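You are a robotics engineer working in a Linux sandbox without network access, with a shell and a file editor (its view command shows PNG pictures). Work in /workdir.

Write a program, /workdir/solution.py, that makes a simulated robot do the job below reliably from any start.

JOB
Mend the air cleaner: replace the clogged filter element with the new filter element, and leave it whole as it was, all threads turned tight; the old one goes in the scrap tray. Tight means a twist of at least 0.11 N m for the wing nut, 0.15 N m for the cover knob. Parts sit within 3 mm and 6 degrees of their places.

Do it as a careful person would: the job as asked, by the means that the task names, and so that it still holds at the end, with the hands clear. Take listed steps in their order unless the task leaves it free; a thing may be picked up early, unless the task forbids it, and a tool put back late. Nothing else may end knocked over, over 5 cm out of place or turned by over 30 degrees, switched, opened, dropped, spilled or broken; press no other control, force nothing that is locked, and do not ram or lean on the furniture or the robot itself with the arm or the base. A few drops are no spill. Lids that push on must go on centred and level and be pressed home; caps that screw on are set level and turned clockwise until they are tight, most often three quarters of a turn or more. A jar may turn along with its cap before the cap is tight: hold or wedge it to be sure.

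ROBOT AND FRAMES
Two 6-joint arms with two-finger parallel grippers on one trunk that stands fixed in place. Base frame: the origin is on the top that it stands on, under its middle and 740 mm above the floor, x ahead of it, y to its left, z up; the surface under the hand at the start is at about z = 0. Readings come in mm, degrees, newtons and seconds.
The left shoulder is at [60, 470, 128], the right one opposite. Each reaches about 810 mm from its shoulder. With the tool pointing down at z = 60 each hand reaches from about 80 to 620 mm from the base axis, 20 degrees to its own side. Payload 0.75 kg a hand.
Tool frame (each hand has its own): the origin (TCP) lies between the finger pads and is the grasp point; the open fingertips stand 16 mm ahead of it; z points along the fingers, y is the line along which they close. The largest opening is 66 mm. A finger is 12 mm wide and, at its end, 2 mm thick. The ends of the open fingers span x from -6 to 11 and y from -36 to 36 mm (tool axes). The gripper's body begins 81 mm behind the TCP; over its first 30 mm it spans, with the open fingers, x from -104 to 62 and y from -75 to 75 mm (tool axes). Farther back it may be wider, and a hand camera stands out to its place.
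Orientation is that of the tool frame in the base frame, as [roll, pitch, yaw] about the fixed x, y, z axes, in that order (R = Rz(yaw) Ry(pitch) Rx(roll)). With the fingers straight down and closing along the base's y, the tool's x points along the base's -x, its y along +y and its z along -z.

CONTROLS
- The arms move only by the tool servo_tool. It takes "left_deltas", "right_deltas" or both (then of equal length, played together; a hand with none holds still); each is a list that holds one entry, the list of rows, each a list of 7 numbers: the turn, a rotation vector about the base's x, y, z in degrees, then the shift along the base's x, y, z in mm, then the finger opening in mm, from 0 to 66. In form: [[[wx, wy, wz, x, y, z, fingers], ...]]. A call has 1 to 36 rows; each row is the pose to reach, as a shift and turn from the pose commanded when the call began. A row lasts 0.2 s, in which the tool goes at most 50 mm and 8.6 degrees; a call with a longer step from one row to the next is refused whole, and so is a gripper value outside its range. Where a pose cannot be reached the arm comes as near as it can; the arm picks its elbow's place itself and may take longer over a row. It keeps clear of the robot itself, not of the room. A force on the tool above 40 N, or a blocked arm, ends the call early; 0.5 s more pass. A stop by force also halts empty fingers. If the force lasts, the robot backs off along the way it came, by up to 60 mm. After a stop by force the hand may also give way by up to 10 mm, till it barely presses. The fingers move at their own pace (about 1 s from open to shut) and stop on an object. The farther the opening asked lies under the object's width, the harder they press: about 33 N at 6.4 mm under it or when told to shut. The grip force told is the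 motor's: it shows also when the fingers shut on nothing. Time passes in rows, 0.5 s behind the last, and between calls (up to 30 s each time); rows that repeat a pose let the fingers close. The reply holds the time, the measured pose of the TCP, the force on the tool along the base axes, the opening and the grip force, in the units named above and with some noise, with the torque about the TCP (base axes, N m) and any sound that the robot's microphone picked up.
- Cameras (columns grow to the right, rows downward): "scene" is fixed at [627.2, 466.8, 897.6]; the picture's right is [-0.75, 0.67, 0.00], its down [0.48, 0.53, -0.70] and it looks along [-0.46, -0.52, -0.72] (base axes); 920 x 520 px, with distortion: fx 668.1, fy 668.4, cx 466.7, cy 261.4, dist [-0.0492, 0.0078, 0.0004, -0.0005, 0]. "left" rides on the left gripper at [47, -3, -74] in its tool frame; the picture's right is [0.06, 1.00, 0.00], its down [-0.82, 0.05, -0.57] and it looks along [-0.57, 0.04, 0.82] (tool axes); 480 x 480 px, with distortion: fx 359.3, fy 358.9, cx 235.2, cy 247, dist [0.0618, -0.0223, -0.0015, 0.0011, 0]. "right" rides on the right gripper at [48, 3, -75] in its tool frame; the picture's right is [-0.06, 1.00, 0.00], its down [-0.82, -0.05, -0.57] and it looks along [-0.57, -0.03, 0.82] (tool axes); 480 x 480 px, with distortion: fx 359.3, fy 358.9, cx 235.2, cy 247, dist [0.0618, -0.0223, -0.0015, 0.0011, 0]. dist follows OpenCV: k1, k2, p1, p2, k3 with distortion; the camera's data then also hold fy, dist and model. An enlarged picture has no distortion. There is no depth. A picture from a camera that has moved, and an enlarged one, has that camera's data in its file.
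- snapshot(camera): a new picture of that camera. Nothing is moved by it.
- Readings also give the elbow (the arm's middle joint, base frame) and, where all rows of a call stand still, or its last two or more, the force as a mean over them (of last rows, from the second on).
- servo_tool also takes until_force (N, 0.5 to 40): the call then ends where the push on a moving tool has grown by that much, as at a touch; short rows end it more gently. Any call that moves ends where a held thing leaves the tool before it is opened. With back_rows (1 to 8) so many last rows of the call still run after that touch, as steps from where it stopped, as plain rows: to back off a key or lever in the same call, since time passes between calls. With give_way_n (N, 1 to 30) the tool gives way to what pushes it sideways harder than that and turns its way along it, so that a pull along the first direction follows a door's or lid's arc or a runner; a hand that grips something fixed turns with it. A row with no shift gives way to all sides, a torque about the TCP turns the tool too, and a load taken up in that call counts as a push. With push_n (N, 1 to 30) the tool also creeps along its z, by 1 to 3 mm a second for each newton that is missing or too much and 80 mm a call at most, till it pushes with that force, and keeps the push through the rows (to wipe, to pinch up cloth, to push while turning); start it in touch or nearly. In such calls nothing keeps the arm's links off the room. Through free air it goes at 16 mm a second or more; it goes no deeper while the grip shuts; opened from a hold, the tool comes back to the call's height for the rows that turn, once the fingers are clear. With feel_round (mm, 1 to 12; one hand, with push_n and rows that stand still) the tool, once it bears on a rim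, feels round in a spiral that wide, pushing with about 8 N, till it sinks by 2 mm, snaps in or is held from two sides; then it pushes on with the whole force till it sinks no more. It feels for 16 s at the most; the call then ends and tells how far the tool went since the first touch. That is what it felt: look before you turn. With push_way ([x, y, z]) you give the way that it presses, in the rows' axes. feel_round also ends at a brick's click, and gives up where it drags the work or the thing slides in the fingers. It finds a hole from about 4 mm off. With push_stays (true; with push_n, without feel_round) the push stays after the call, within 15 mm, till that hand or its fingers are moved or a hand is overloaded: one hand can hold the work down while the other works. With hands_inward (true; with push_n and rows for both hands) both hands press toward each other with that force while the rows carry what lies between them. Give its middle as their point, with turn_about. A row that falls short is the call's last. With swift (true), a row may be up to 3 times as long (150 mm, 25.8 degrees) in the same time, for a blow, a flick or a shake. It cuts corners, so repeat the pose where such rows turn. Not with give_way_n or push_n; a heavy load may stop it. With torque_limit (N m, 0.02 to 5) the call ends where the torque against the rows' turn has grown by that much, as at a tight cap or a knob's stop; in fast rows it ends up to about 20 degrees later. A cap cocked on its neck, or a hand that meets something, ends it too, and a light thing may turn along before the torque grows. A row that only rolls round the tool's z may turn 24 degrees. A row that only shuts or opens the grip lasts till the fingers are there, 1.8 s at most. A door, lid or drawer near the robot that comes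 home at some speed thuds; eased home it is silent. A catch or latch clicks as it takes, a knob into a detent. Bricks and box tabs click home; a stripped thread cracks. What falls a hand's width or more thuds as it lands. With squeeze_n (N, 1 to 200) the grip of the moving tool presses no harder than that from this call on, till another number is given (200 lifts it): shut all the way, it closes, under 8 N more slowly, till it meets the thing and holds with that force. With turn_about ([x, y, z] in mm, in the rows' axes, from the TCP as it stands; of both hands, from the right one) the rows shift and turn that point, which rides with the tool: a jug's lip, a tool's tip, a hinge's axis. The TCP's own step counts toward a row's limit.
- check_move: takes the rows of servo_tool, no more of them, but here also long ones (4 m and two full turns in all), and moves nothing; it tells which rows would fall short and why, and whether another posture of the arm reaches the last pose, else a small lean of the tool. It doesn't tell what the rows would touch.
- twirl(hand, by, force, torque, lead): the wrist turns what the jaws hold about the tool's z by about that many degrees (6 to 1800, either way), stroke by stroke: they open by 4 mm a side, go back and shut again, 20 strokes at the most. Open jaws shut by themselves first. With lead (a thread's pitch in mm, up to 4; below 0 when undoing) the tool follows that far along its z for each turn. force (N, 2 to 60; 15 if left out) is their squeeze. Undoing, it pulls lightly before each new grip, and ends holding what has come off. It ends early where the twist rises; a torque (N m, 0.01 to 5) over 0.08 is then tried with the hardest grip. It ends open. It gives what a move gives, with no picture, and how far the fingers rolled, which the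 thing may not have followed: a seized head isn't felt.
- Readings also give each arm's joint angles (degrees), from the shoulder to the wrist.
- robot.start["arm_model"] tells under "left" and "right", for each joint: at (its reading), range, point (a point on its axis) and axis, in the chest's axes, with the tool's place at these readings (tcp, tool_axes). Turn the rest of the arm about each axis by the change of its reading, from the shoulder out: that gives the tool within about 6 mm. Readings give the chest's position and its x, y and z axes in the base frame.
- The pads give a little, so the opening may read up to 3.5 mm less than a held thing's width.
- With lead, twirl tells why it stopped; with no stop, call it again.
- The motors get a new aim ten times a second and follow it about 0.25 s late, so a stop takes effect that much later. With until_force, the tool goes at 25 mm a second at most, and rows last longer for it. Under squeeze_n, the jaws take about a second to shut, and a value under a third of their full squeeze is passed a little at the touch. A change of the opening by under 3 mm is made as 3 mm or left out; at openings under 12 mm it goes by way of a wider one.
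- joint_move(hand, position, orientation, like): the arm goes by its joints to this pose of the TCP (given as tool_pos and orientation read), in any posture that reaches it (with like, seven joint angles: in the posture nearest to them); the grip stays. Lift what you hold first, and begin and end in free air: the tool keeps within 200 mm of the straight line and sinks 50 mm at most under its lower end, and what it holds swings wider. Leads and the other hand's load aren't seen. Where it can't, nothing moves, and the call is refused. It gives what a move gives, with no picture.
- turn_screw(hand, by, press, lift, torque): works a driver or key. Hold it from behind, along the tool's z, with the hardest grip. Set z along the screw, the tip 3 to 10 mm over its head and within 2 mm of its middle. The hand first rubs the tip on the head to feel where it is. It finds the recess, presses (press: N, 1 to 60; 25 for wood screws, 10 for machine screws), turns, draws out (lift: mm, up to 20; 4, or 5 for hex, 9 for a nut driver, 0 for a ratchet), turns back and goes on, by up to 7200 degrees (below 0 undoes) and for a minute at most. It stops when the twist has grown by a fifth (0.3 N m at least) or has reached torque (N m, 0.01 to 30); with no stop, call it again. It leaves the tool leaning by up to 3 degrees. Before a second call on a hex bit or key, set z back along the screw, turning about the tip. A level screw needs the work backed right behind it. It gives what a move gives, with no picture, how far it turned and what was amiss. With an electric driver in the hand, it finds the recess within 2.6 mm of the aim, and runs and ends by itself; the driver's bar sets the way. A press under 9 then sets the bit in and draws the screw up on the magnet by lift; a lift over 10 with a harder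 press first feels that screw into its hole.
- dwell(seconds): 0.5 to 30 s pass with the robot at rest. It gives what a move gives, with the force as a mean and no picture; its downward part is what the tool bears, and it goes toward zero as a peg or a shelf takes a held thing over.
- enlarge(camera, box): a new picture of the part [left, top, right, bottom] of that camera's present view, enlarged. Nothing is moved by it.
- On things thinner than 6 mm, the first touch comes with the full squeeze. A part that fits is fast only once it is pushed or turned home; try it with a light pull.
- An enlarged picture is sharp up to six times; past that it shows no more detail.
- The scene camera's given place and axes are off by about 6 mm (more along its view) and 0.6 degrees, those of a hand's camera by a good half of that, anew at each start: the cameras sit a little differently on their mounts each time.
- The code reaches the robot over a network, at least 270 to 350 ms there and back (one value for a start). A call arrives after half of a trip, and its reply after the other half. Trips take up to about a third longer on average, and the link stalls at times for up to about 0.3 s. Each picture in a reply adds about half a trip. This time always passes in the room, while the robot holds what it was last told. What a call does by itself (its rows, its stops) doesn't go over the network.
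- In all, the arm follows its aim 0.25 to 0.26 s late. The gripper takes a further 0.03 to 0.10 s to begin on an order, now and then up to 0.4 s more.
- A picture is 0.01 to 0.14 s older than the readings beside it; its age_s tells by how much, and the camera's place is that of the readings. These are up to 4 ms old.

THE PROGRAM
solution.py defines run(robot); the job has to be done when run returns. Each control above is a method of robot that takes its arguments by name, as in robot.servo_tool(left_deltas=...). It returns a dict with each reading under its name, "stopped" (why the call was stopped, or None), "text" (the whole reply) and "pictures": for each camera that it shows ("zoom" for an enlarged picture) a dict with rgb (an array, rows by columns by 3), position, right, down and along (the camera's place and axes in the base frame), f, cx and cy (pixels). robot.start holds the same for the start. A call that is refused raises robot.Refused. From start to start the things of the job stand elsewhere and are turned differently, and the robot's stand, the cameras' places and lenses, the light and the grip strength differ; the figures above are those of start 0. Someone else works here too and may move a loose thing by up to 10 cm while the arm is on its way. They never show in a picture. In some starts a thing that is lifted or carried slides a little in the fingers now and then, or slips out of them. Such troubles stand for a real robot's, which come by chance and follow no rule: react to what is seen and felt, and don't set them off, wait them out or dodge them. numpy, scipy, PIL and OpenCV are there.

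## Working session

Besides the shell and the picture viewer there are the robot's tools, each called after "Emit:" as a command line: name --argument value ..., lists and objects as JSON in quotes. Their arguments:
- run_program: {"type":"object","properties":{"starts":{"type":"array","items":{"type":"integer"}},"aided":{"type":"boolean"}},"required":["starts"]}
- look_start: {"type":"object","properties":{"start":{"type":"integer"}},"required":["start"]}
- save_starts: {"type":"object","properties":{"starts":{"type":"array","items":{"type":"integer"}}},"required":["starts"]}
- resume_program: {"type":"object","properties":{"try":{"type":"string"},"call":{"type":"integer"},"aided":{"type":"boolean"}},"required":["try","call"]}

Start 0 reads:
time: 0.0
left_tool_pos: [396.3, 470.7, 277.1]
left_orientation: [-179.9, -0.8, -180.0]
left_contact_force: [-0.8, -0.8, 0.6]
left_torque: [0.01, 0.07, 0.0]
left_width: 66.0
left_grip_force: 0.0
left_joint angles: [-0.1, -3.1, 0.0, 84.3, 0.0, 99.7, -0.2]
left_elbow: [103.2, 469.8, 430.9]
right_tool_pos: [281.2, -349.1, 283.0]
right_orientation: [-179.8, -0.5, -179.7]
right_contact_force: [1.1, 0.7, 0.5]
right_torque: [-0.01, 0.01, 0.03]
right_width: 66.0
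right_grip_force: 0.0
right_joint angles: [28.6, -19.0, 0.0, 99.1, 0.1, 100.5, 28.3]
right_elbow: [24.2, -490.1, 431.0]
chest position: [0.1, -0.2, 127.8]
chest axes: [[1.0, 0.0004, 0.0], [-0.0004, 1.0, 0.0], [0.0, 0.0, 1.0]]
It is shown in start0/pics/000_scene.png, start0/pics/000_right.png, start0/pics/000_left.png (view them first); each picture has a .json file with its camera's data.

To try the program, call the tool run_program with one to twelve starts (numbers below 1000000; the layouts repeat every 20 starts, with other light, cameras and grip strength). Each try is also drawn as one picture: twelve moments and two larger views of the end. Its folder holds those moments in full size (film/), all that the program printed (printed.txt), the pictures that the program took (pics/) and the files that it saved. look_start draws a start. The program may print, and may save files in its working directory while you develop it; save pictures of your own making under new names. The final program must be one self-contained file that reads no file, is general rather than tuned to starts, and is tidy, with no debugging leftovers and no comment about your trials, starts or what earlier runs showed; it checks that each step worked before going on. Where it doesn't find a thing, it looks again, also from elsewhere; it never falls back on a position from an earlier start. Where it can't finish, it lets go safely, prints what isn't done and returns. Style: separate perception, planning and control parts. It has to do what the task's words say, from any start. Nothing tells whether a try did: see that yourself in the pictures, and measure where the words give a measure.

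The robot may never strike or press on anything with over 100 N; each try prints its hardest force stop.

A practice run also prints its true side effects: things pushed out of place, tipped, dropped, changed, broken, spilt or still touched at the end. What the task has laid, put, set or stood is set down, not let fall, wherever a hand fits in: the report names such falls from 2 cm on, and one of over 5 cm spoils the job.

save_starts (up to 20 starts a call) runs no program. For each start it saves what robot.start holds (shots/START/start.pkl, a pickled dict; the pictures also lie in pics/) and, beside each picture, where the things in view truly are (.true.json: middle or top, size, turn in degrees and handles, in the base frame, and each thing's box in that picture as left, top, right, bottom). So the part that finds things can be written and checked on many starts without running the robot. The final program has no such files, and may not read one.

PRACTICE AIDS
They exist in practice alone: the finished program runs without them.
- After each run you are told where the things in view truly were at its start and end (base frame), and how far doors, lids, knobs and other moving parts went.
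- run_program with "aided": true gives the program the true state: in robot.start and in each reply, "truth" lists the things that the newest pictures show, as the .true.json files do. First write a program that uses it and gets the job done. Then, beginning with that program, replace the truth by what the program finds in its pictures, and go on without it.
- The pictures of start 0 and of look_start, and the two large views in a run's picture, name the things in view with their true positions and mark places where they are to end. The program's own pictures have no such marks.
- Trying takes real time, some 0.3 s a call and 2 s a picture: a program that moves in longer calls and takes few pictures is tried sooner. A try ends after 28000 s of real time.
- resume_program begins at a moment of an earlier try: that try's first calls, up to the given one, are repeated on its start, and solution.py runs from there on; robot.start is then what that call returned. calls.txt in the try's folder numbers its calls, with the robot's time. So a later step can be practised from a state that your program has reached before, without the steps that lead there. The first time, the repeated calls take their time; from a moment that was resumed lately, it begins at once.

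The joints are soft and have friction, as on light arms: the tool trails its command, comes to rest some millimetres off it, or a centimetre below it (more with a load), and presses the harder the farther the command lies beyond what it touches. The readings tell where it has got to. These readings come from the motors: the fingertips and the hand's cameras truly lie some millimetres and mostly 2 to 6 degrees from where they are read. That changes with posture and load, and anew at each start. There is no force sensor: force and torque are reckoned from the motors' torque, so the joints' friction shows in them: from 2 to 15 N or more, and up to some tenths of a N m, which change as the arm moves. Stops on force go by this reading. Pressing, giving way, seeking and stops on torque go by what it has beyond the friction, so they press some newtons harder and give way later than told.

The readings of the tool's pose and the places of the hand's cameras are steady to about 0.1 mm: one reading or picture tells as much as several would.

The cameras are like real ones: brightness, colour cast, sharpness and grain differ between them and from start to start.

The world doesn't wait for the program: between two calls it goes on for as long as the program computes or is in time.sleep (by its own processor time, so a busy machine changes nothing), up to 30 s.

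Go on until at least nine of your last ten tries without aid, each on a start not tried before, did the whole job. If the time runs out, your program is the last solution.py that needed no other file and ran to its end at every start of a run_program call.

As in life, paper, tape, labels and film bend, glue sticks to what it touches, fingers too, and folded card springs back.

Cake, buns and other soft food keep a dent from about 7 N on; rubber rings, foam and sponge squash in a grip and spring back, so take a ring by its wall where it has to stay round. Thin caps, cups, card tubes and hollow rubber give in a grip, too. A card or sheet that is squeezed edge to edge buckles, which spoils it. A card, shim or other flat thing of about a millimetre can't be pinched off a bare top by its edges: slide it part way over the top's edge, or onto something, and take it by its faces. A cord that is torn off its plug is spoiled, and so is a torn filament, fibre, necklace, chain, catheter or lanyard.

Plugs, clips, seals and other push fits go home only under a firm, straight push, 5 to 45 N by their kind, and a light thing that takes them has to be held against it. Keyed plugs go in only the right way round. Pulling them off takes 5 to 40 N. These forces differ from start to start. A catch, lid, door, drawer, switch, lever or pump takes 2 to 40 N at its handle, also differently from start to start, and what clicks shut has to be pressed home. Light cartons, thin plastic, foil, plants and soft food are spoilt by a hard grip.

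```bash
cd /workdir; ls -laR . | head -50; nproc; free -g; python3 -c "import numpy, scipy, cv2, PIL, sys; print(sys.version, numpy.__version__, scipy.__version__, cv2.__version__, PIL.__version__)"; for f in start0/pics/*.json; do echo $f; cat $f; echo; done
```

```text
.:
total 16
drwxr-xr-x  4 agent agent 4096 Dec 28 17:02 .
drwxr-xr-x 22 root  root  4096 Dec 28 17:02 ..
drwxr-xr-x  2 agent agent 4096 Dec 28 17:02 pics
drwxr-xr-x  3 agent agent 4096 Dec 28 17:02 start0

./pics:
total 8
drwxr-xr-x 2 agent agent 4096 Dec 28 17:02 .
drwxr-xr-x 4 agent agent 4096 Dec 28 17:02 ..

./start0:
total 12
drwxr-xr-x 3 agent agent 4096 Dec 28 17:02 .
drwxr-xr-x 4 agent agent 4096 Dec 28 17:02 ..
drwxr-xr-x 2 agent agent 4096 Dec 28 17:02 pics

./start0/pics:
total 1340
drwxr-xr-x 2 agent agent   4096 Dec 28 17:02 .
drwxr-xr-x 3 agent agent   4096 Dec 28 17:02 ..
-rw-r--r-- 1 agent agent    272 Jan  1  1970 000_left.json
-rw-r--r-- 1 agent agent 243425 Jan  1  1970 000_left.png
-rw-r--r-- 1 agent agent    277 Jan  1  1970 000_right.json
-rw-r--r-- 1 agent agent 323975 Jan  1  1970 000_right.png
-rw-r--r-- 1 agent agent    272 Jan  1  1970 000_scene.json
-rw-r--r-- 1 agent agent 775364 Jan  1  1970 000_scene.png
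2
               total        used        free      shared  buff/cache   available
Mem:               3           0           3           0           0           3
Swap:              0           0           0
3.13.15 (main, Aug  5 2026, 12:25:43) [GCC 15.3.0] 2.3.5 1.16.1 4.12.0 12.3.0
start0/pics/000_left.json
{"position": [350.8, 468.7, 351.8], "right": [-0.06, 0.9982, -0.0012], "down": [0.8256, 0.0503, 0.562], "along": [0.5611, 0.0327, -0.8271], "f": 359.3, "cx": 235.2, "cy": 247.0, "fy": 358.9, "dist": [0.0618, -0.0223, -0.0015, 0.0011, 0], "model": "radial", "age_s": 0.034}
start0/pics/000_right.json
{"position": [233.8, -346.6, 358.5], "right": [0.0545, 0.9985, -0.0054], "down": [0.8227, -0.0419, 0.5668], "along": [0.5658, -0.0354, -0.8237], "f": 359.3, "cx": 235.2, "cy": 247.0, "fy": 358.9, "dist": [0.0618, -0.0223, -0.0015, 0.0011, 0], "model": "radial", "age_s": 0.036}
start0/pics/000_scene.json
{"position": [627.2, 466.8, 897.6], "right": [-0.746, 0.6659, 0.0], "down": [0.4768, 0.5342, -0.698], "along": [-0.4648, -0.5207, -0.7161], "f": 668.1, "cx": 466.7, "cy": 261.4, "fy": 668.4, "dist": [-0.0492, 0.0078, 0.0004, -0.0005, 0], "model": "radial", "age_s": 0.109}
```

View /workdir/start0/pics/000_scene.png

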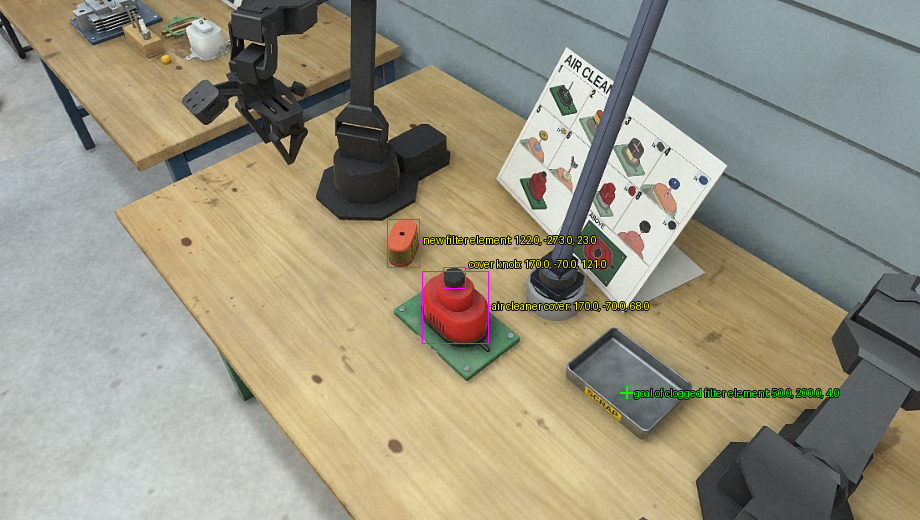

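View /workdir/start0/pics/000_right.png

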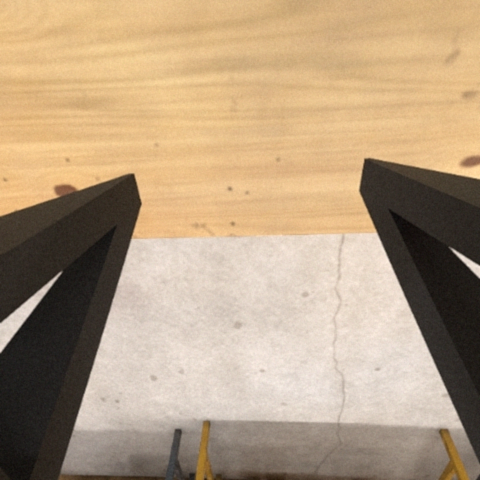

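View /workdir/start0/pics/000_left.png

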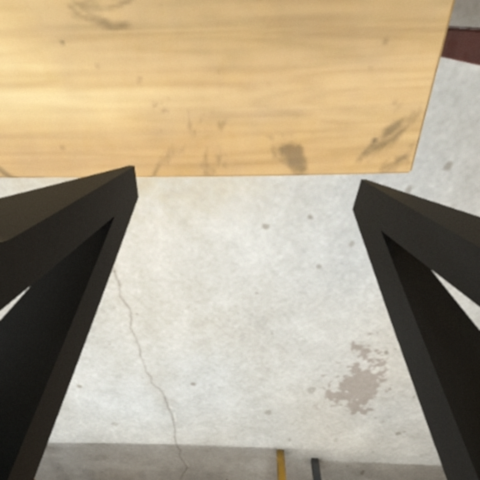

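Emit:
save_starts --starts '[0,1,2,3,4,5,6,7,8,9,10,11,12,13,14,15,16,17,18,19]'

```text
shots/0: start.pkl, pics/000_scene.true.json, pics/000_right.true.json, pics/000_left.true.json
shots/1: start.pkl, pics/000_scene.true.json, pics/000_right.true.json, pics/000_left.true.json
shots/2: start.pkl, pics/000_scene.true.json, pics/000_right.true.json, pics/000_left.true.json
shots/3: start.pkl, pics/000_scene.true.json, pics/000_right.true.json, pics/000_left.true.json
shots/4: start.pkl, pics/000_scene.true.json, pics/000_right.true.json, pics/000_left.true.json
shots/5: start.pkl, pics/000_scene.true.json, pics/000_right.true.json, pics/000_left.true.json
shots/6: start.pkl, pics/000_scene.true.json, pics/000_right.true.json, pics/000_left.true.json
shots/7: start.pkl, pics/000_scene.true.json, pics/000_right.true.json, pics/000_left.true.json
shots/8: start.pkl, pics/000_scene.true.json, pics/000_right.true.json, pics/000_left.true.json
shots/9: start.pkl, pics/000_scene.true.json, pics/000_right.true.json, pics/000_left.true.json
shots/10: start.pkl, pics/000_scene.true.json, pics/000_right.true.json, pics/000_left.true.json
shots/11: start.pkl, pics/000_scene.true.json, pics/000_right.true.json, pics/000_left.true.json
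shots/12: start.pkl, pics/000_scene.true.json, pics/000_right.true.json, pics/000_left.true.json
shots/13: start.pkl, pics/000_scene.true.json, pics/000_right.true.json, pics/000_left.true.json
shots/14: start.pkl, pics/000_scene.true.json, pics/000_right.true.json, pics/000_left.true.json
shots/15: start.pkl, pics/000_scene.true.json, pics/000_right.true.json, pics/000_left.true.json
shots/16: start.pkl, pics/000_scene.true.json, pics/000_right.true.json, pics/000_left.true.json
shots/17: start.pkl, pics/000_scene.true.json, pics/000_right.true.json, pics/000_left.true.json
shots/18: start.pkl, pics/000_scene.true.json, pics/000_right.true.json, pics/000_left.true.json
shots/19: start.pkl, pics/000_scene.true.json, pics/000_right.true.json, pics/000_left.true.json
```

```bash
cd /workdir; ls -R shots/0; for i in 0 1 2; do cat shots/$i/pics/000_scene.true.json; echo; done; python3 -c "
import pickle
d=pickle.load(open('shots/0/start.pkl','rb'))
for k,v in d.items():
    if k=='pictures':
        for c,p in v.items(): print(c,{a:(b if a!='rgb' else b.shape) for a,b in p.items()})
    else: print(k,':',v)
"
```

```text
shots/0:
pics
start.pkl

shots/0/pics:
000_left.json
000_left.png
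000_left.true.json
000_right.json
000_right.png
000_right.true.json
000_scene.json
000_scene.png
000_scene.true.json
{"time_s": 0.0, "things": [{"name": "new filter element", "centre": [122.0, -273.0, 23.0], "size": [83.0, 45.0, 46.0], "yaw": 36.0, "tilt": 0, "foot_top_z": [0.0, 46.0], "box": [387, 219, 419, 267]}, {"name": "air cleaner cover", "centre": [170.0, -70.0, 68.0], "size": [118.0, 76.0, 84.0], "yaw": 90.0, "tilt": 0, "foot_top_z": [26.0, 110.0], "box": [422, 271, 488, 343]}, {"name": "cover knob", "centre": [170.0, -70.0, 121.0], "size": [36.0, 36.0, 22.0], "yaw": 90.0, "tilt": 0, "foot_top_z": [110.0, 132.0], "box": [443, 267, 465, 288]}, {"name": "scrap", "top": [50.0, 200.0, 4.0], "size": [154.0, 114.0], "yaw": 90.0}]}
{"time_s": 0.0, "things": [{"name": "new filter element", "centre": [119.0, -272.0, 23.0], "size": [83.0, 45.0, 46.0], "yaw": 6.0, "tilt": 0, "foot_top_z": [0.0, 46.0], "box": [451, 188, 477, 215]}, {"name": "air cleaner cover", "centre": [220.0, -120.0, 68.0], "size": [118.0, 76.0, 84.0], "yaw": 90.0, "tilt": 0, "foot_top_z": [26.0, 110.0], "box": [439, 223, 474, 266]}, {"name": "cover knob", "centre": [220.0, -120.0, 121.0], "size": [36.0, 36.0, 22.0], "yaw": 90.0, "tilt": 0, "foot_top_z": [110.0, 132.0], "box": [450, 222, 463, 234]}, {"name": "scrap", "top": [100.0, 150.0, 4.0], "size": [154.0, 114.0], "yaw": 90.0}]}
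{"time_s": 0.0, "things": [{"name": "new filter element", "centre": [55.0, -270.0, 23.0], "size": [83.0, 45.0, 46.0], "yaw": -132.0, "tilt": 0, "foot_top_z": [0.0, 46.0], "box": [404, 261, 429, 306]}, {"name": "air cleaner cover", "centre": [120.0, -120.0, 68.0], "size": [118.0, 76.0, 84.0], "yaw": 90.0, "tilt": 0, "foot_top_z": [26.0, 110.0], "box": [415, 290, 477, 357]}, {"name": "cover knob", "centre": [120.0, -120.0, 121.0], "size": [36.0, 36.0, 22.0], "yaw": 90.0, "tilt": 0, "foot_top_z": [110.0, 132.0], "box": [434, 284, 455, 303]}, {"name": "scrap", "top": [0.0, 150.0, 4.0], "size": [154.0, 114.0], "yaw": 90.0}]}
stopped : None
text : time: 0.0
left_tool_pos: [396.3, 470.7, 277.1]
left_orientation: [-179.9, -0.8, -180.0]
left_contact_force: [-0.8, -0.8, 0.6]
left_torque: [0.01, 0.07, 0.0]
left_width: 66.0
left_grip_force: 0.0
left_joint angles: [-0.1, -3.1, 0.0, 84.3, 0.0, 99.7, -0.2]
left_elbow: [103.2, 469.8, 430.9]
right_tool_pos: [281.2, -349.1, 283.0]
right_orientation: [-179.8, -0.5, -179.7]
right_contact_force: [1.1, 0.7, 0.5]
right_torque: [-0.01, 0.01, 0.03]
right_width: 66.0
right_grip_force: 0.0
right_joint angles: [28.6, -19.0, 0.0, 99.1, 0.1, 100.5, 28.3]
right_elbow: [24.2, -490.1, 431.0]
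chest position: [0.1, -0.2, 127.8]
chest axes: [[1.0, 0.0004, 0.0], [-0.0004, 1.0, 0.0], [0.0, 0.0, 1.0]]
time : 0.0
left_tool_pos : [396.3, 470.7, 277.1]
left_orientation : [-179.9, -0.8, -180.0]
left_contact_force : [-0.8, -0.8, 0.6]
left_torque : [0.01, 0.07, 0.0]
left_width : 66.0
left_grip_force : 0.0
left_joint angles : [-0.1, -3.1, 0.0, 84.3, 0.0, 99.7, -0.2]
left_elbow : [103.2, 469.8, 430.9]
right_tool_pos : [281.2, -349.1, 283.0]
right_orientation : [-179.8, -0.5, -179.7]
right_contact_force : [1.1, 0.7, 0.5]
right_torque : [-0.01, 0.01, 0.03]
right_width : 66.0
right_grip_force : 0.0
right_joint angles : [28.6, -19.0, 0.0, 99.1, 0.1, 100.5, 28.3]
right_elbow : [24.2, -490.1, 431.0]
chest position : [0.1, -0.2, 127.8]
chest axes : [[1.0, 0.0004, 0.0], [-0.0004, 1.0, 0.0], [0.0, 0.0, 1.0]]
scene {'position': array([627.2, 466.8, 897.6]), 'right': array([-0.746 ,  0.6659,  0.    ]), 'down': array([ 0.4768,  0.5342, -0.698 ]), 'along': array([-0.4648, -0.5207, -0.7161]), 'f': 668.1, 'cx': 466.7, 'cy': 261.4, 'fy': 668.4, 'dist': array([-0.0492,  0.0078,  0.0004, -0.0005,  0.    ]), 'model': 'radial', 'age_s': 0.109, 'rgb': (520, 920, 3)}
right {'position': array([ 233.8, -346.6,  358.5]), 'right': array([ 0.0545,  0.9985, -0.0054]), 'down': array([ 0.8227, -0.0419,  0.5668]), 'along': array([ 0.5658, -0.0354, -0.8237]), 'f': 359.3, 'cx': 235.2, 'cy': 247.0, 'fy': 358.9, 'dist': array([ 0.0618, -0.0223, -0.0015,  0.0011,  0.    ]), 'model': 'radial', 'age_s': 0.036, 'rgb': (480, 480, 3)}
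left {'position': array([350.8, 468.7, 351.8]), 'right': array([-0.06  ,  0.9982, -0.0012]), 'down': array([0.8256, 0.0503, 0.562 ]), 'along': array([ 0.5611,  0.0327, -0.8271]), 'f': 359.3, 'cx': 235.2, 'cy': 247.0, 'fy': 358.9, 'dist': array([ 0.0618, -0.0223, -0.0015,  0.0011,  0.    ]), 'model': 'radial', 'age_s': 0.034, 'rgb': (480, 480, 3)}
arm_model : {'left': {'at': [-0.13, -3.11, 0.01, 84.29, 0.05, 99.71, -0.18], 'range': [[-175.0, 175.0], [-104.0, 70.0], [0.0, 0.0], [2.0, 178.0], [-175.0, 175.0], [-105.0, 126.0], [-175.0, 175.0]], 'point': [[60.0, 470.0, -48.0], [60.0, 470.0, 0.0], [60.0, 470.0, 0.0], [103.2, 470.1, 302.8], [300.8, 470.5, 333.5], [399.6, 470.7, 348.8], [398.0, 470.7, 244.1]], 'axis': [[0.0, 0.0, -1.0], [-0.0022, 1.0, 0.0], [0.0, 0.0, 0.0], [-0.0022, 1.0, 0.0], [-0.9882, -0.0022, -0.1533], [-0.0021, 1.0, -0.0009], [0.0156, 0.0009, 0.9999]], 'slides': [False, False, False, False, False, False, False], 'tcp': [396.6, 470.6, 149.1], 'tool_axes': [[-0.9999, 0.0003, 0.0148], [0.0003, 1.0, -0.0009], [-0.0148, -0.0009, -0.9999]]}, 'right': {'at': [28.61, -19.04, 0.0, 99.12, 0.11, 100.52, 28.34], 'range': [[-175.0, 175.0], [-104.0, 70.0], [0.0, 0.0], [2.0, 178.0], [-175.0, 175.0], [-105.0, 126.0], [-175.0, 175.0]], 'point': [[60.0, -470.0, -48.0], [60.0, -470.0, 0.0], [60.0, -470.0, 0.0], [23.5, -489.9, 303.1], [196.5, -395.6, 337.5], [282.9, -348.4, 354.7], [281.9, -348.7, 250.0]], 'axis': [[0.0, 0.0, 1.0], [-0.4789, 0.8779, 0.0], [0.0, 0.0, 0.0], [-0.4789, 0.8779, 0.0], [0.8647, 0.4718, 0.1723], [-0.4792, 0.8777, 0.0018], [-0.0101, -0.0034, -0.9999]], 'slides': [False, False, False, False, False, False, False], 'tcp': [281.0, -349.1, 155.0], 'tool_axes': [[-0.9999, -0.0044, 0.0093], [-0.0044, 1.0, -0.0034], [-0.0093, -0.0034, -1.0]]}}
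```

```bash
cd /workdir; python3 -c "
import pickle, json, numpy as np, cv2
ims=[]
for i in range(20):
    d=pickle.load(open(f'shots/{i}/start.pkl','rb'))
    t=json.load(open(f'shots/{i}/pics/000_scene.true.json'))
    s=d['pictures']['scene']
    print(i,[(x['name'][:8],x.get('centre',x.get('top')),x['size'],x['yaw']) for x in t['things']])
    print('    cam',s['position'],s['along'],s['f'],s['rgb'].shape, d['left_tool_pos'],d['right_tool_pos'], d['chest position'], d['arm_model']['left']['point'][1],d['arm_model']['right']['point'][1])
    ims.append(s['rgb'])
for k in range(5):
    m=np.vstack([np.hstack(ims[4*k:4*k+2]),np.hstack(ims[4*k+2:4*k+4])])
    cv2.imwrite(f'/tmp/m{k}.png',m[:,:,::-1])
"
```

```text
0 [('new filt', [122.0, -273.0, 23.0], [83.0, 45.0, 46.0], 36.0), ('air clea', [170.0, -70.0, 68.0], [118.0, 76.0, 84.0], 90.0), ('cover kn', [170.0, -70.0, 121.0], [36.0, 36.0, 22.0], 90.0), ('scrap', [50.0, 200.0, 4.0], [154.0, 114.0], 90.0)]
    cam [627.2 466.8 897.6] [-0.4648 -0.5207 -0.7161] 668.1 (520, 920, 3) [396.3, 470.7, 277.1] [281.2, -349.1, 283.0] [0.1, -0.2, 127.8] [60.0, 470.0, 0.0] [60.0, -470.0, 0.0]
1 [('new filt', [119.0, -272.0, 23.0], [83.0, 45.0, 46.0], 6.0), ('air clea', [220.0, -120.0, 68.0], [118.0, 76.0, 84.0], 90.0), ('cover kn', [220.0, -120.0, 121.0], [36.0, 36.0, 22.0], 90.0), ('scrap', [100.0, 150.0, 4.0], [154.0, 114.0], 90.0)]
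    cam [ 722.4  914.3 1561.7] [-0.2749 -0.5217 -0.8076] 668.1 (520, 920, 3) [300.4, 469.8, 325.0] [278.6, -313.0, 341.9] [0.1, 0.2, 127.9] [60.0, 470.0, 0.0] [60.0, -470.0, 0.0]
2 [('new filt', [55.0, -270.0, 23.0], [83.0, 45.0, 46.0], -132.0), ('air clea', [120.0, -120.0, 68.0], [118.0, 76.0, 84.0], 90.0), ('cover kn', [120.0, -120.0, 121.0], [36.0, 36.0, 22.0], 90.0), ('scrap', [0.0, 150.0, 4.0], [154.0, 114.0], 90.0)]
    cam [692.5 499.8 849.7] [-0.56   -0.5454 -0.6237] 668.1 (520, 920, 3) [396.5, 470.6, 277.2] [323.2, -452.7, 282.8] [-0.1, -0.0, 128.2] [60.0, 470.0, 0.0] [60.0, -470.0, 0.0]
3 [('new filt', [213.0, 212.0, 23.0], [83.0, 45.0, 46.0], -123.0), ('air clea', [180.0, 20.0, 68.0], [118.0, 76.0, 84.0], -90.0), ('cover kn', [180.0, 20.0, 121.0], [36.0, 36.0, 22.0], -90.0), ('scrap', [300.0, -250.0, 4.0], [154.0, 114.0], -90.0), ('scrap tr', [300.0, -250.0, 15.0], [160.0, 120.0, 30.0], -90.0), ('leaflet', [503.0, 149.0, 133.0], [420.0, 193.0, 265.0], -108.0)]
    cam [-440.8 -444.4  657. ] [ 0.6949  0.5089 -0.508 ] 668.1 (520, 920, 3) [257.4, 130.9, 312.5] [273.5, -92.4, 280.7] [0.1, 0.0, 128.0] [60.0, 470.0, 0.0] [60.0, -470.0, 0.0]
4 [('new filt', [121.0, 232.0, 23.0], [83.0, 45.0, 46.0], 24.0), ('air clea', [180.0, 20.0, 68.0], [118.0, 76.0, 84.0], -90.0), ('cover kn', [180.0, 20.0, 121.0], [36.0, 36.0, 22.0], -90.0), ('scrap', [300.0, -250.0, 4.0], [154.0, 114.0], -90.0), ('scrap tr', [300.0, -250.0, 15.0], [160.0, 120.0, 30.0], -90.0), ('leaflet', [571.0, -17.0, 133.0], [420.0, 193.0, 265.0], -96.0)]
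    cam [-205.1  425.1  844.1] [ 0.4269 -0.4324 -0.7943] 518.6 (520, 920, 3) [270.5, 100.2, 303.1] [274.0, -90.4, 281.0] [-0.2, -0.2, 128.0] [60.0, 470.0, 0.0] [60.0, -470.0, 0.0]
5 [('new filt', [307.0, -102.0, 23.0], [83.0, 45.0, 46.0], -172.0), ('air clea', [170.0, -20.0, 68.0], [118.0, 76.0, 84.0], 90.0), ('cover kn', [170.0, -20.0, 121.0], [36.0, 36.0, 22.0], 90.0), ('scrap', [50.0, 250.0, 4.0], [154.0, 114.0], 90.0), ('scrap tr', [50.0, 250.0, 15.0], [160.0, 120.0, 30.0], 90.0)]
    cam [ 264.4 -672.6  831.5] [-0.0771  0.7034 -0.7066] 653.9 (520, 920, 3) [303.2, 182.1, 281.8] [279.7, -71.1, 280.8] [-0.1, 0.0, 128.1] [60.0, 470.0, 0.0] [60.0, -470.0, 0.0]
6 [('new filt', [338.0, 220.0, 23.0], [83.0, 45.0, 46.0], 36.0), ('air clea', [230.0, 70.0, 68.0], [118.0, 76.0, 84.0], -90.0), ('cover kn', [230.0, 70.0, 121.0], [36.0, 36.0, 22.0], -90.0), ('scrap', [350.0, -200.0, 4.0], [154.0, 114.0], -90.0), ('scrap tr', [350.0, -200.0, 15.0], [160.0, 120.0, 30.0], -90.0), ('leaflet', [522.0, 189.0, 133.0], [420.0, 193.0, 265.0], -90.0)]
    cam [-255.2 -577.8  639.3] [ 0.5256  0.6886 -0.4996] 668.1 (520, 920, 3) [288.6, 204.4, 320.3] [281.3, -64.5, 280.3] [0.0, -0.0, 127.9] [60.0, 470.0, 0.0] [60.0, -470.0, 0.0]
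7 [('new filt', [370.0, 182.0, 23.0], [83.0, 45.0, 46.0], -126.0), ('air clea', [230.0, 70.0, 68.0], [118.0, 76.0, 84.0], -90.0), ('cover kn', [230.0, 70.0, 121.0], [36.0, 36.0, 22.0], -90.0), ('scrap', [350.0, -200.0, 4.0], [154.0, 114.0], -90.0), ('scrap tr', [350.0, -200.0, 15.0], [160.0, 120.0, 30.0], -90.0), ('leaflet', [627.0, 146.0, 133.0], [420.0, 193.0, 265.0], -88.0)]
    cam [-331.9 -624.2 1079.4] [ 0.4842  0.5223 -0.702 ] 668.1 (520, 920, 3) [303.1, 181.7, 281.7] [279.5, -73.1, 280.7] [-0.0, 0.1, 127.9] [60.0, 470.0, 0.0] [60.0, -470.0, 0.0]
8 [('new filt', [313.0, 246.0, 23.0], [83.0, 45.0, 46.0], 17.0), ('air clea', [230.0, 70.0, 68.0], [118.0, 76.0, 84.0], -90.0), ('cover kn', [230.0, 70.0, 121.0], [36.0, 36.0, 22.0], -90.0), ('scrap', [350.0, -200.0, 4.0], [154.0, 114.0], -90.0), ('scrap tr', [350.0, -200.0, 15.0], [160.0, 120.0, 30.0], -90.0), ('leaflet', [563.0, 10.0, 133.0], [420.0, 193.0, 265.0], -92.0)]
    cam [-308.4 -469.1  660.1] [ 0.6427  0.5576 -0.5254] 668.1 (520, 920, 3) [294.7, 195.7, 281.9] [277.2, -80.3, 281.3] [0.1, -0.1, 128.0] [60.0, 470.0, 0.0] [60.0, -470.0, 0.0]
9 [('new filt', [299.0, 342.0, 23.0], [83.0, 45.0, 46.0], -97.0), ('air clea', [180.0, 20.0, 68.0], [118.0, 76.0, 84.0], -90.0), ('cover kn', [180.0, 20.0, 121.0], [36.0, 36.0, 22.0], -90.0), ('scrap', [300.0, -250.0, 4.0], [154.0, 114.0], -90.0), ('scrap tr', [300.0, -250.0, 15.0], [160.0, 120.0, 30.0], -90.0), ('leaflet', [544.0, -98.0, 133.0], [420.0, 193.0, 265.0], -81.0)]
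    cam [ -631.7 -1609.9  1305.1] [ 0.4115  0.737  -0.5362] 668.1 (520, 920, 3) [284.2, 210.6, 281.7] [273.5, -92.2, 281.0] [-0.1, -0.1, 127.9] [60.0, 470.0, 0.0] [60.0, -470.0, 0.0]
10 [('new filt', [345.0, 239.0, 23.0], [83.0, 45.0, 46.0], 151.0), ('air clea', [230.0, 70.0, 68.0], [118.0, 76.0, 84.0], -90.0), ('cover kn', [230.0, 70.0, 121.0], [36.0, 36.0, 22.0], -90.0), ('scrap', [350.0, -200.0, 4.0], [154.0, 114.0], -90.0), ('scrap tr', [350.0, -200.0, 15.0], [160.0, 120.0, 30.0], -90.0), ('leaflet', [598.0, 67.0, 133.0], [420.0, 193.0, 265.0], -82.0)]
    cam [ -449.5 -1486.3  1485.5] [ 0.3322  0.7063 -0.6252] 668.1 (520, 920, 3) [254.7, 136.9, 312.9] [283.1, -56.7, 280.8] [0.1, -0.0, 128.0] [60.0, 470.0, 0.0] [60.0, -470.0, 0.0]
11 [('new filt', [64.0, -262.0, 23.0], [83.0, 45.0, 46.0], 171.0), ('air clea', [220.0, -20.0, 68.0], [118.0, 76.0, 84.0], 90.0), ('cover kn', [220.0, -20.0, 121.0], [36.0, 36.0, 22.0], 90.0), ('scrap', [100.0, 250.0, 4.0], [154.0, 114.0], 90.0), ('scrap tr', [100.0, 250.0, 15.0], [160.0, 120.0, 30.0], 90.0)]
    cam [ 549.7 -610.2  656.8] [-0.4103  0.6793 -0.6084] 668.1 (520, 920, 3) [269.5, 101.9, 281.2] [257.4, -131.0, 317.9] [-0.0, 0.0, 128.0] [60.0, 470.0, 0.0] [60.0, -470.0, 0.0]
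12 [('new filt', [229.0, 246.0, 23.0], [83.0, 45.0, 46.0], 56.0), ('air clea', [230.0, 70.0, 68.0], [118.0, 76.0, 84.0], -90.0), ('cover kn', [230.0, 70.0, 121.0], [36.0, 36.0, 22.0], -90.0), ('scrap', [350.0, -200.0, 4.0], [154.0, 114.0], -90.0), ('scrap tr', [350.0, -200.0, 15.0], [160.0, 120.0, 30.0], -90.0), ('leaflet', [561.0, -10.0, 133.0], [420.0, 193.0, 265.0], -87.0)]
    cam [-304.6  518.1  628.6] [ 0.6012 -0.5913 -0.5375] 668.1 (520, 920, 3) [308.6, 172.3, 280.7] [284.9, -47.7, 280.2] [0.0, -0.0, 127.9] [60.0, 470.0, 0.0] [60.0, -470.0, 0.0]
13 [('new filt', [251.0, 271.0, 23.0], [83.0, 45.0, 46.0], -35.0), ('air clea', [130.0, -30.0, 68.0], [118.0, 76.0, 84.0], -90.0), ('cover kn', [130.0, -30.0, 121.0], [36.0, 36.0, 22.0], -90.0), ('scrap', [250.0, -300.0, 4.0], [154.0, 114.0], -90.0), ('leaflet', [461.0, -89.0, 133.0], [420.0, 193.0, 265.0], -79.0), ('scrap tr', [250.0, -300.0, 15.0], [160.0, 120.0, 30.0], -90.0)]
    cam [-241.5  440.2  857.7] [ 0.4144 -0.5238 -0.7442] 637.6 (520, 920, 3) [327.9, 131.6, 280.9] [321.3, -146.1, 281.0] [-0.0, -0.1, 128.0] [60.0, 470.0, 0.0] [60.0, -470.0, 0.0]
14 [('new filt', [61.0, -198.0, 23.0], [83.0, 45.0, 46.0], 92.0), ('air clea', [170.0, -120.0, 68.0], [118.0, 76.0, 84.0], 90.0), ('cover kn', [170.0, -120.0, 121.0], [36.0, 36.0, 22.0], 90.0), ('scrap', [50.0, 150.0, 4.0], [154.0, 114.0], 90.0)]
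    cam [544.4 594.5 829.9] [-0.3416 -0.6045 -0.7196] 558.8 (520, 920, 3) [300.2, 469.8, 325.0] [265.6, -323.9, 356.7] [0.1, -0.1, 128.1] [60.0, 470.0, 0.0] [60.0, -470.0, 0.0]
15 [('new filt', [326.0, 200.0, 23.0], [83.0, 45.0, 46.0], 11.0), ('air clea', [230.0, 70.0, 68.0], [118.0, 76.0, 84.0], -90.0), ('cover kn', [230.0, 70.0, 121.0], [36.0, 36.0, 22.0], -90.0), ('scrap', [350.0, -200.0, 4.0], [154.0, 114.0], -90.0), ('scrap tr', [350.0, -200.0, 15.0], [160.0, 120.0, 30.0], -90.0), ('leaflet', [552.0, 152.0, 133.0], [420.0, 193.0, 265.0], -88.0)]
    cam [-112.7 -591.6  719.5] [ 0.3914  0.6904 -0.6084] 668.1 (520, 920, 3) [288.4, 205.8, 281.5] [279.2, -74.0, 280.4] [0.2, 0.1, 128.0] [60.0, 470.0, 0.0] [60.0, -470.0, 0.0]
16 [('new filt', [295.0, -177.0, 23.0], [83.0, 45.0, 46.0], 80.0), ('air clea', [220.0, -20.0, 68.0], [118.0, 76.0, 84.0], 90.0), ('cover kn', [220.0, -20.0, 121.0], [36.0, 36.0, 22.0], 90.0), ('scrap tr', [100.0, 250.0, 15.0], [160.0, 120.0, 30.0], 90.0)]
    cam [ 487.6  167.3 1048.8] [-0.2952 -0.227  -0.9281] 636.7 (520, 920, 3) [306.3, 176.2, 281.3] [277.7, -79.4, 280.7] [0.1, -0.1, 128.0] [60.0, 470.0, 0.0] [60.0, -470.0, 0.0]
17 [('new filt', [321.0, 250.0, 23.0], [83.0, 45.0, 46.0], -83.0), ('air clea', [130.0, 70.0, 68.0], [118.0, 76.0, 84.0], -90.0), ('cover kn', [130.0, 70.0, 121.0], [36.0, 36.0, 22.0], -90.0), ('scrap', [250.0, -200.0, 4.0], [154.0, 114.0], -90.0), ('scrap tr', [250.0, -200.0, 15.0], [160.0, 120.0, 30.0], -90.0), ('leaflet', [509.0, 27.0, 133.0], [420.0, 193.0, 265.0], -94.0)]
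    cam [-740.4 1469.6 1402. ] [ 0.4449 -0.6864 -0.5753] 668.1 (520, 920, 3) [272.6, 225.4, 322.9] [281.3, -65.4, 280.6] [0.1, 0.0, 128.0] [60.0, 470.0, 0.0] [60.0, -470.0, 0.0]
18 [('new filt', [328.0, 159.0, 23.0], [83.0, 45.0, 46.0], 93.0), ('air clea', [180.0, 120.0, 68.0], [118.0, 76.0, 84.0], -90.0), ('cover kn', [180.0, 120.0, 121.0], [36.0, 36.0, 22.0], -90.0), ('scrap', [300.0, -150.0, 4.0], [154.0, 114.0], -90.0), ('scrap tr', [300.0, -150.0, 15.0], [160.0, 120.0, 30.0], -90.0), ('leaflet', [551.0, 183.0, 133.0], [420.0, 193.0, 265.0], -90.0)]
    cam [-486.3  858.8  816.8] [ 0.6005 -0.6225 -0.5019] 668.1 (520, 920, 3) [297.6, 191.5, 316.3] [280.5, -67.3, 280.3] [0.1, -0.1, 127.9] [60.0, 470.0, 0.0] [60.0, -470.0, 0.0]
19 [('new filt', [359.0, 153.0, 23.0], [83.0, 45.0, 46.0], -64.0), ('air clea', [230.0, 70.0, 68.0], [118.0, 76.0, 84.0], -90.0), ('cover kn', [230.0, 70.0, 121.0], [36.0, 36.0, 22.0], -90.0), ('scrap', [350.0, -200.0, 4.0], [154.0, 114.0], -90.0), ('scrap tr', [350.0, -200.0, 15.0], [160.0, 120.0, 30.0], -90.0), ('leaflet', [603.0, 168.0, 133.0], [420.0, 193.0, 265.0], -85.0)]
    cam [-601.   821.2 1325. ] [ 0.54   -0.4681 -0.6995] 668.1 (520, 920, 3) [321.4, 145.9, 281.3] [275.9, -83.2, 280.5] [-0.1, -0.1, 128.0] [60.0, 470.0, 0.0] [60.0, -470.0, 0.0]
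```

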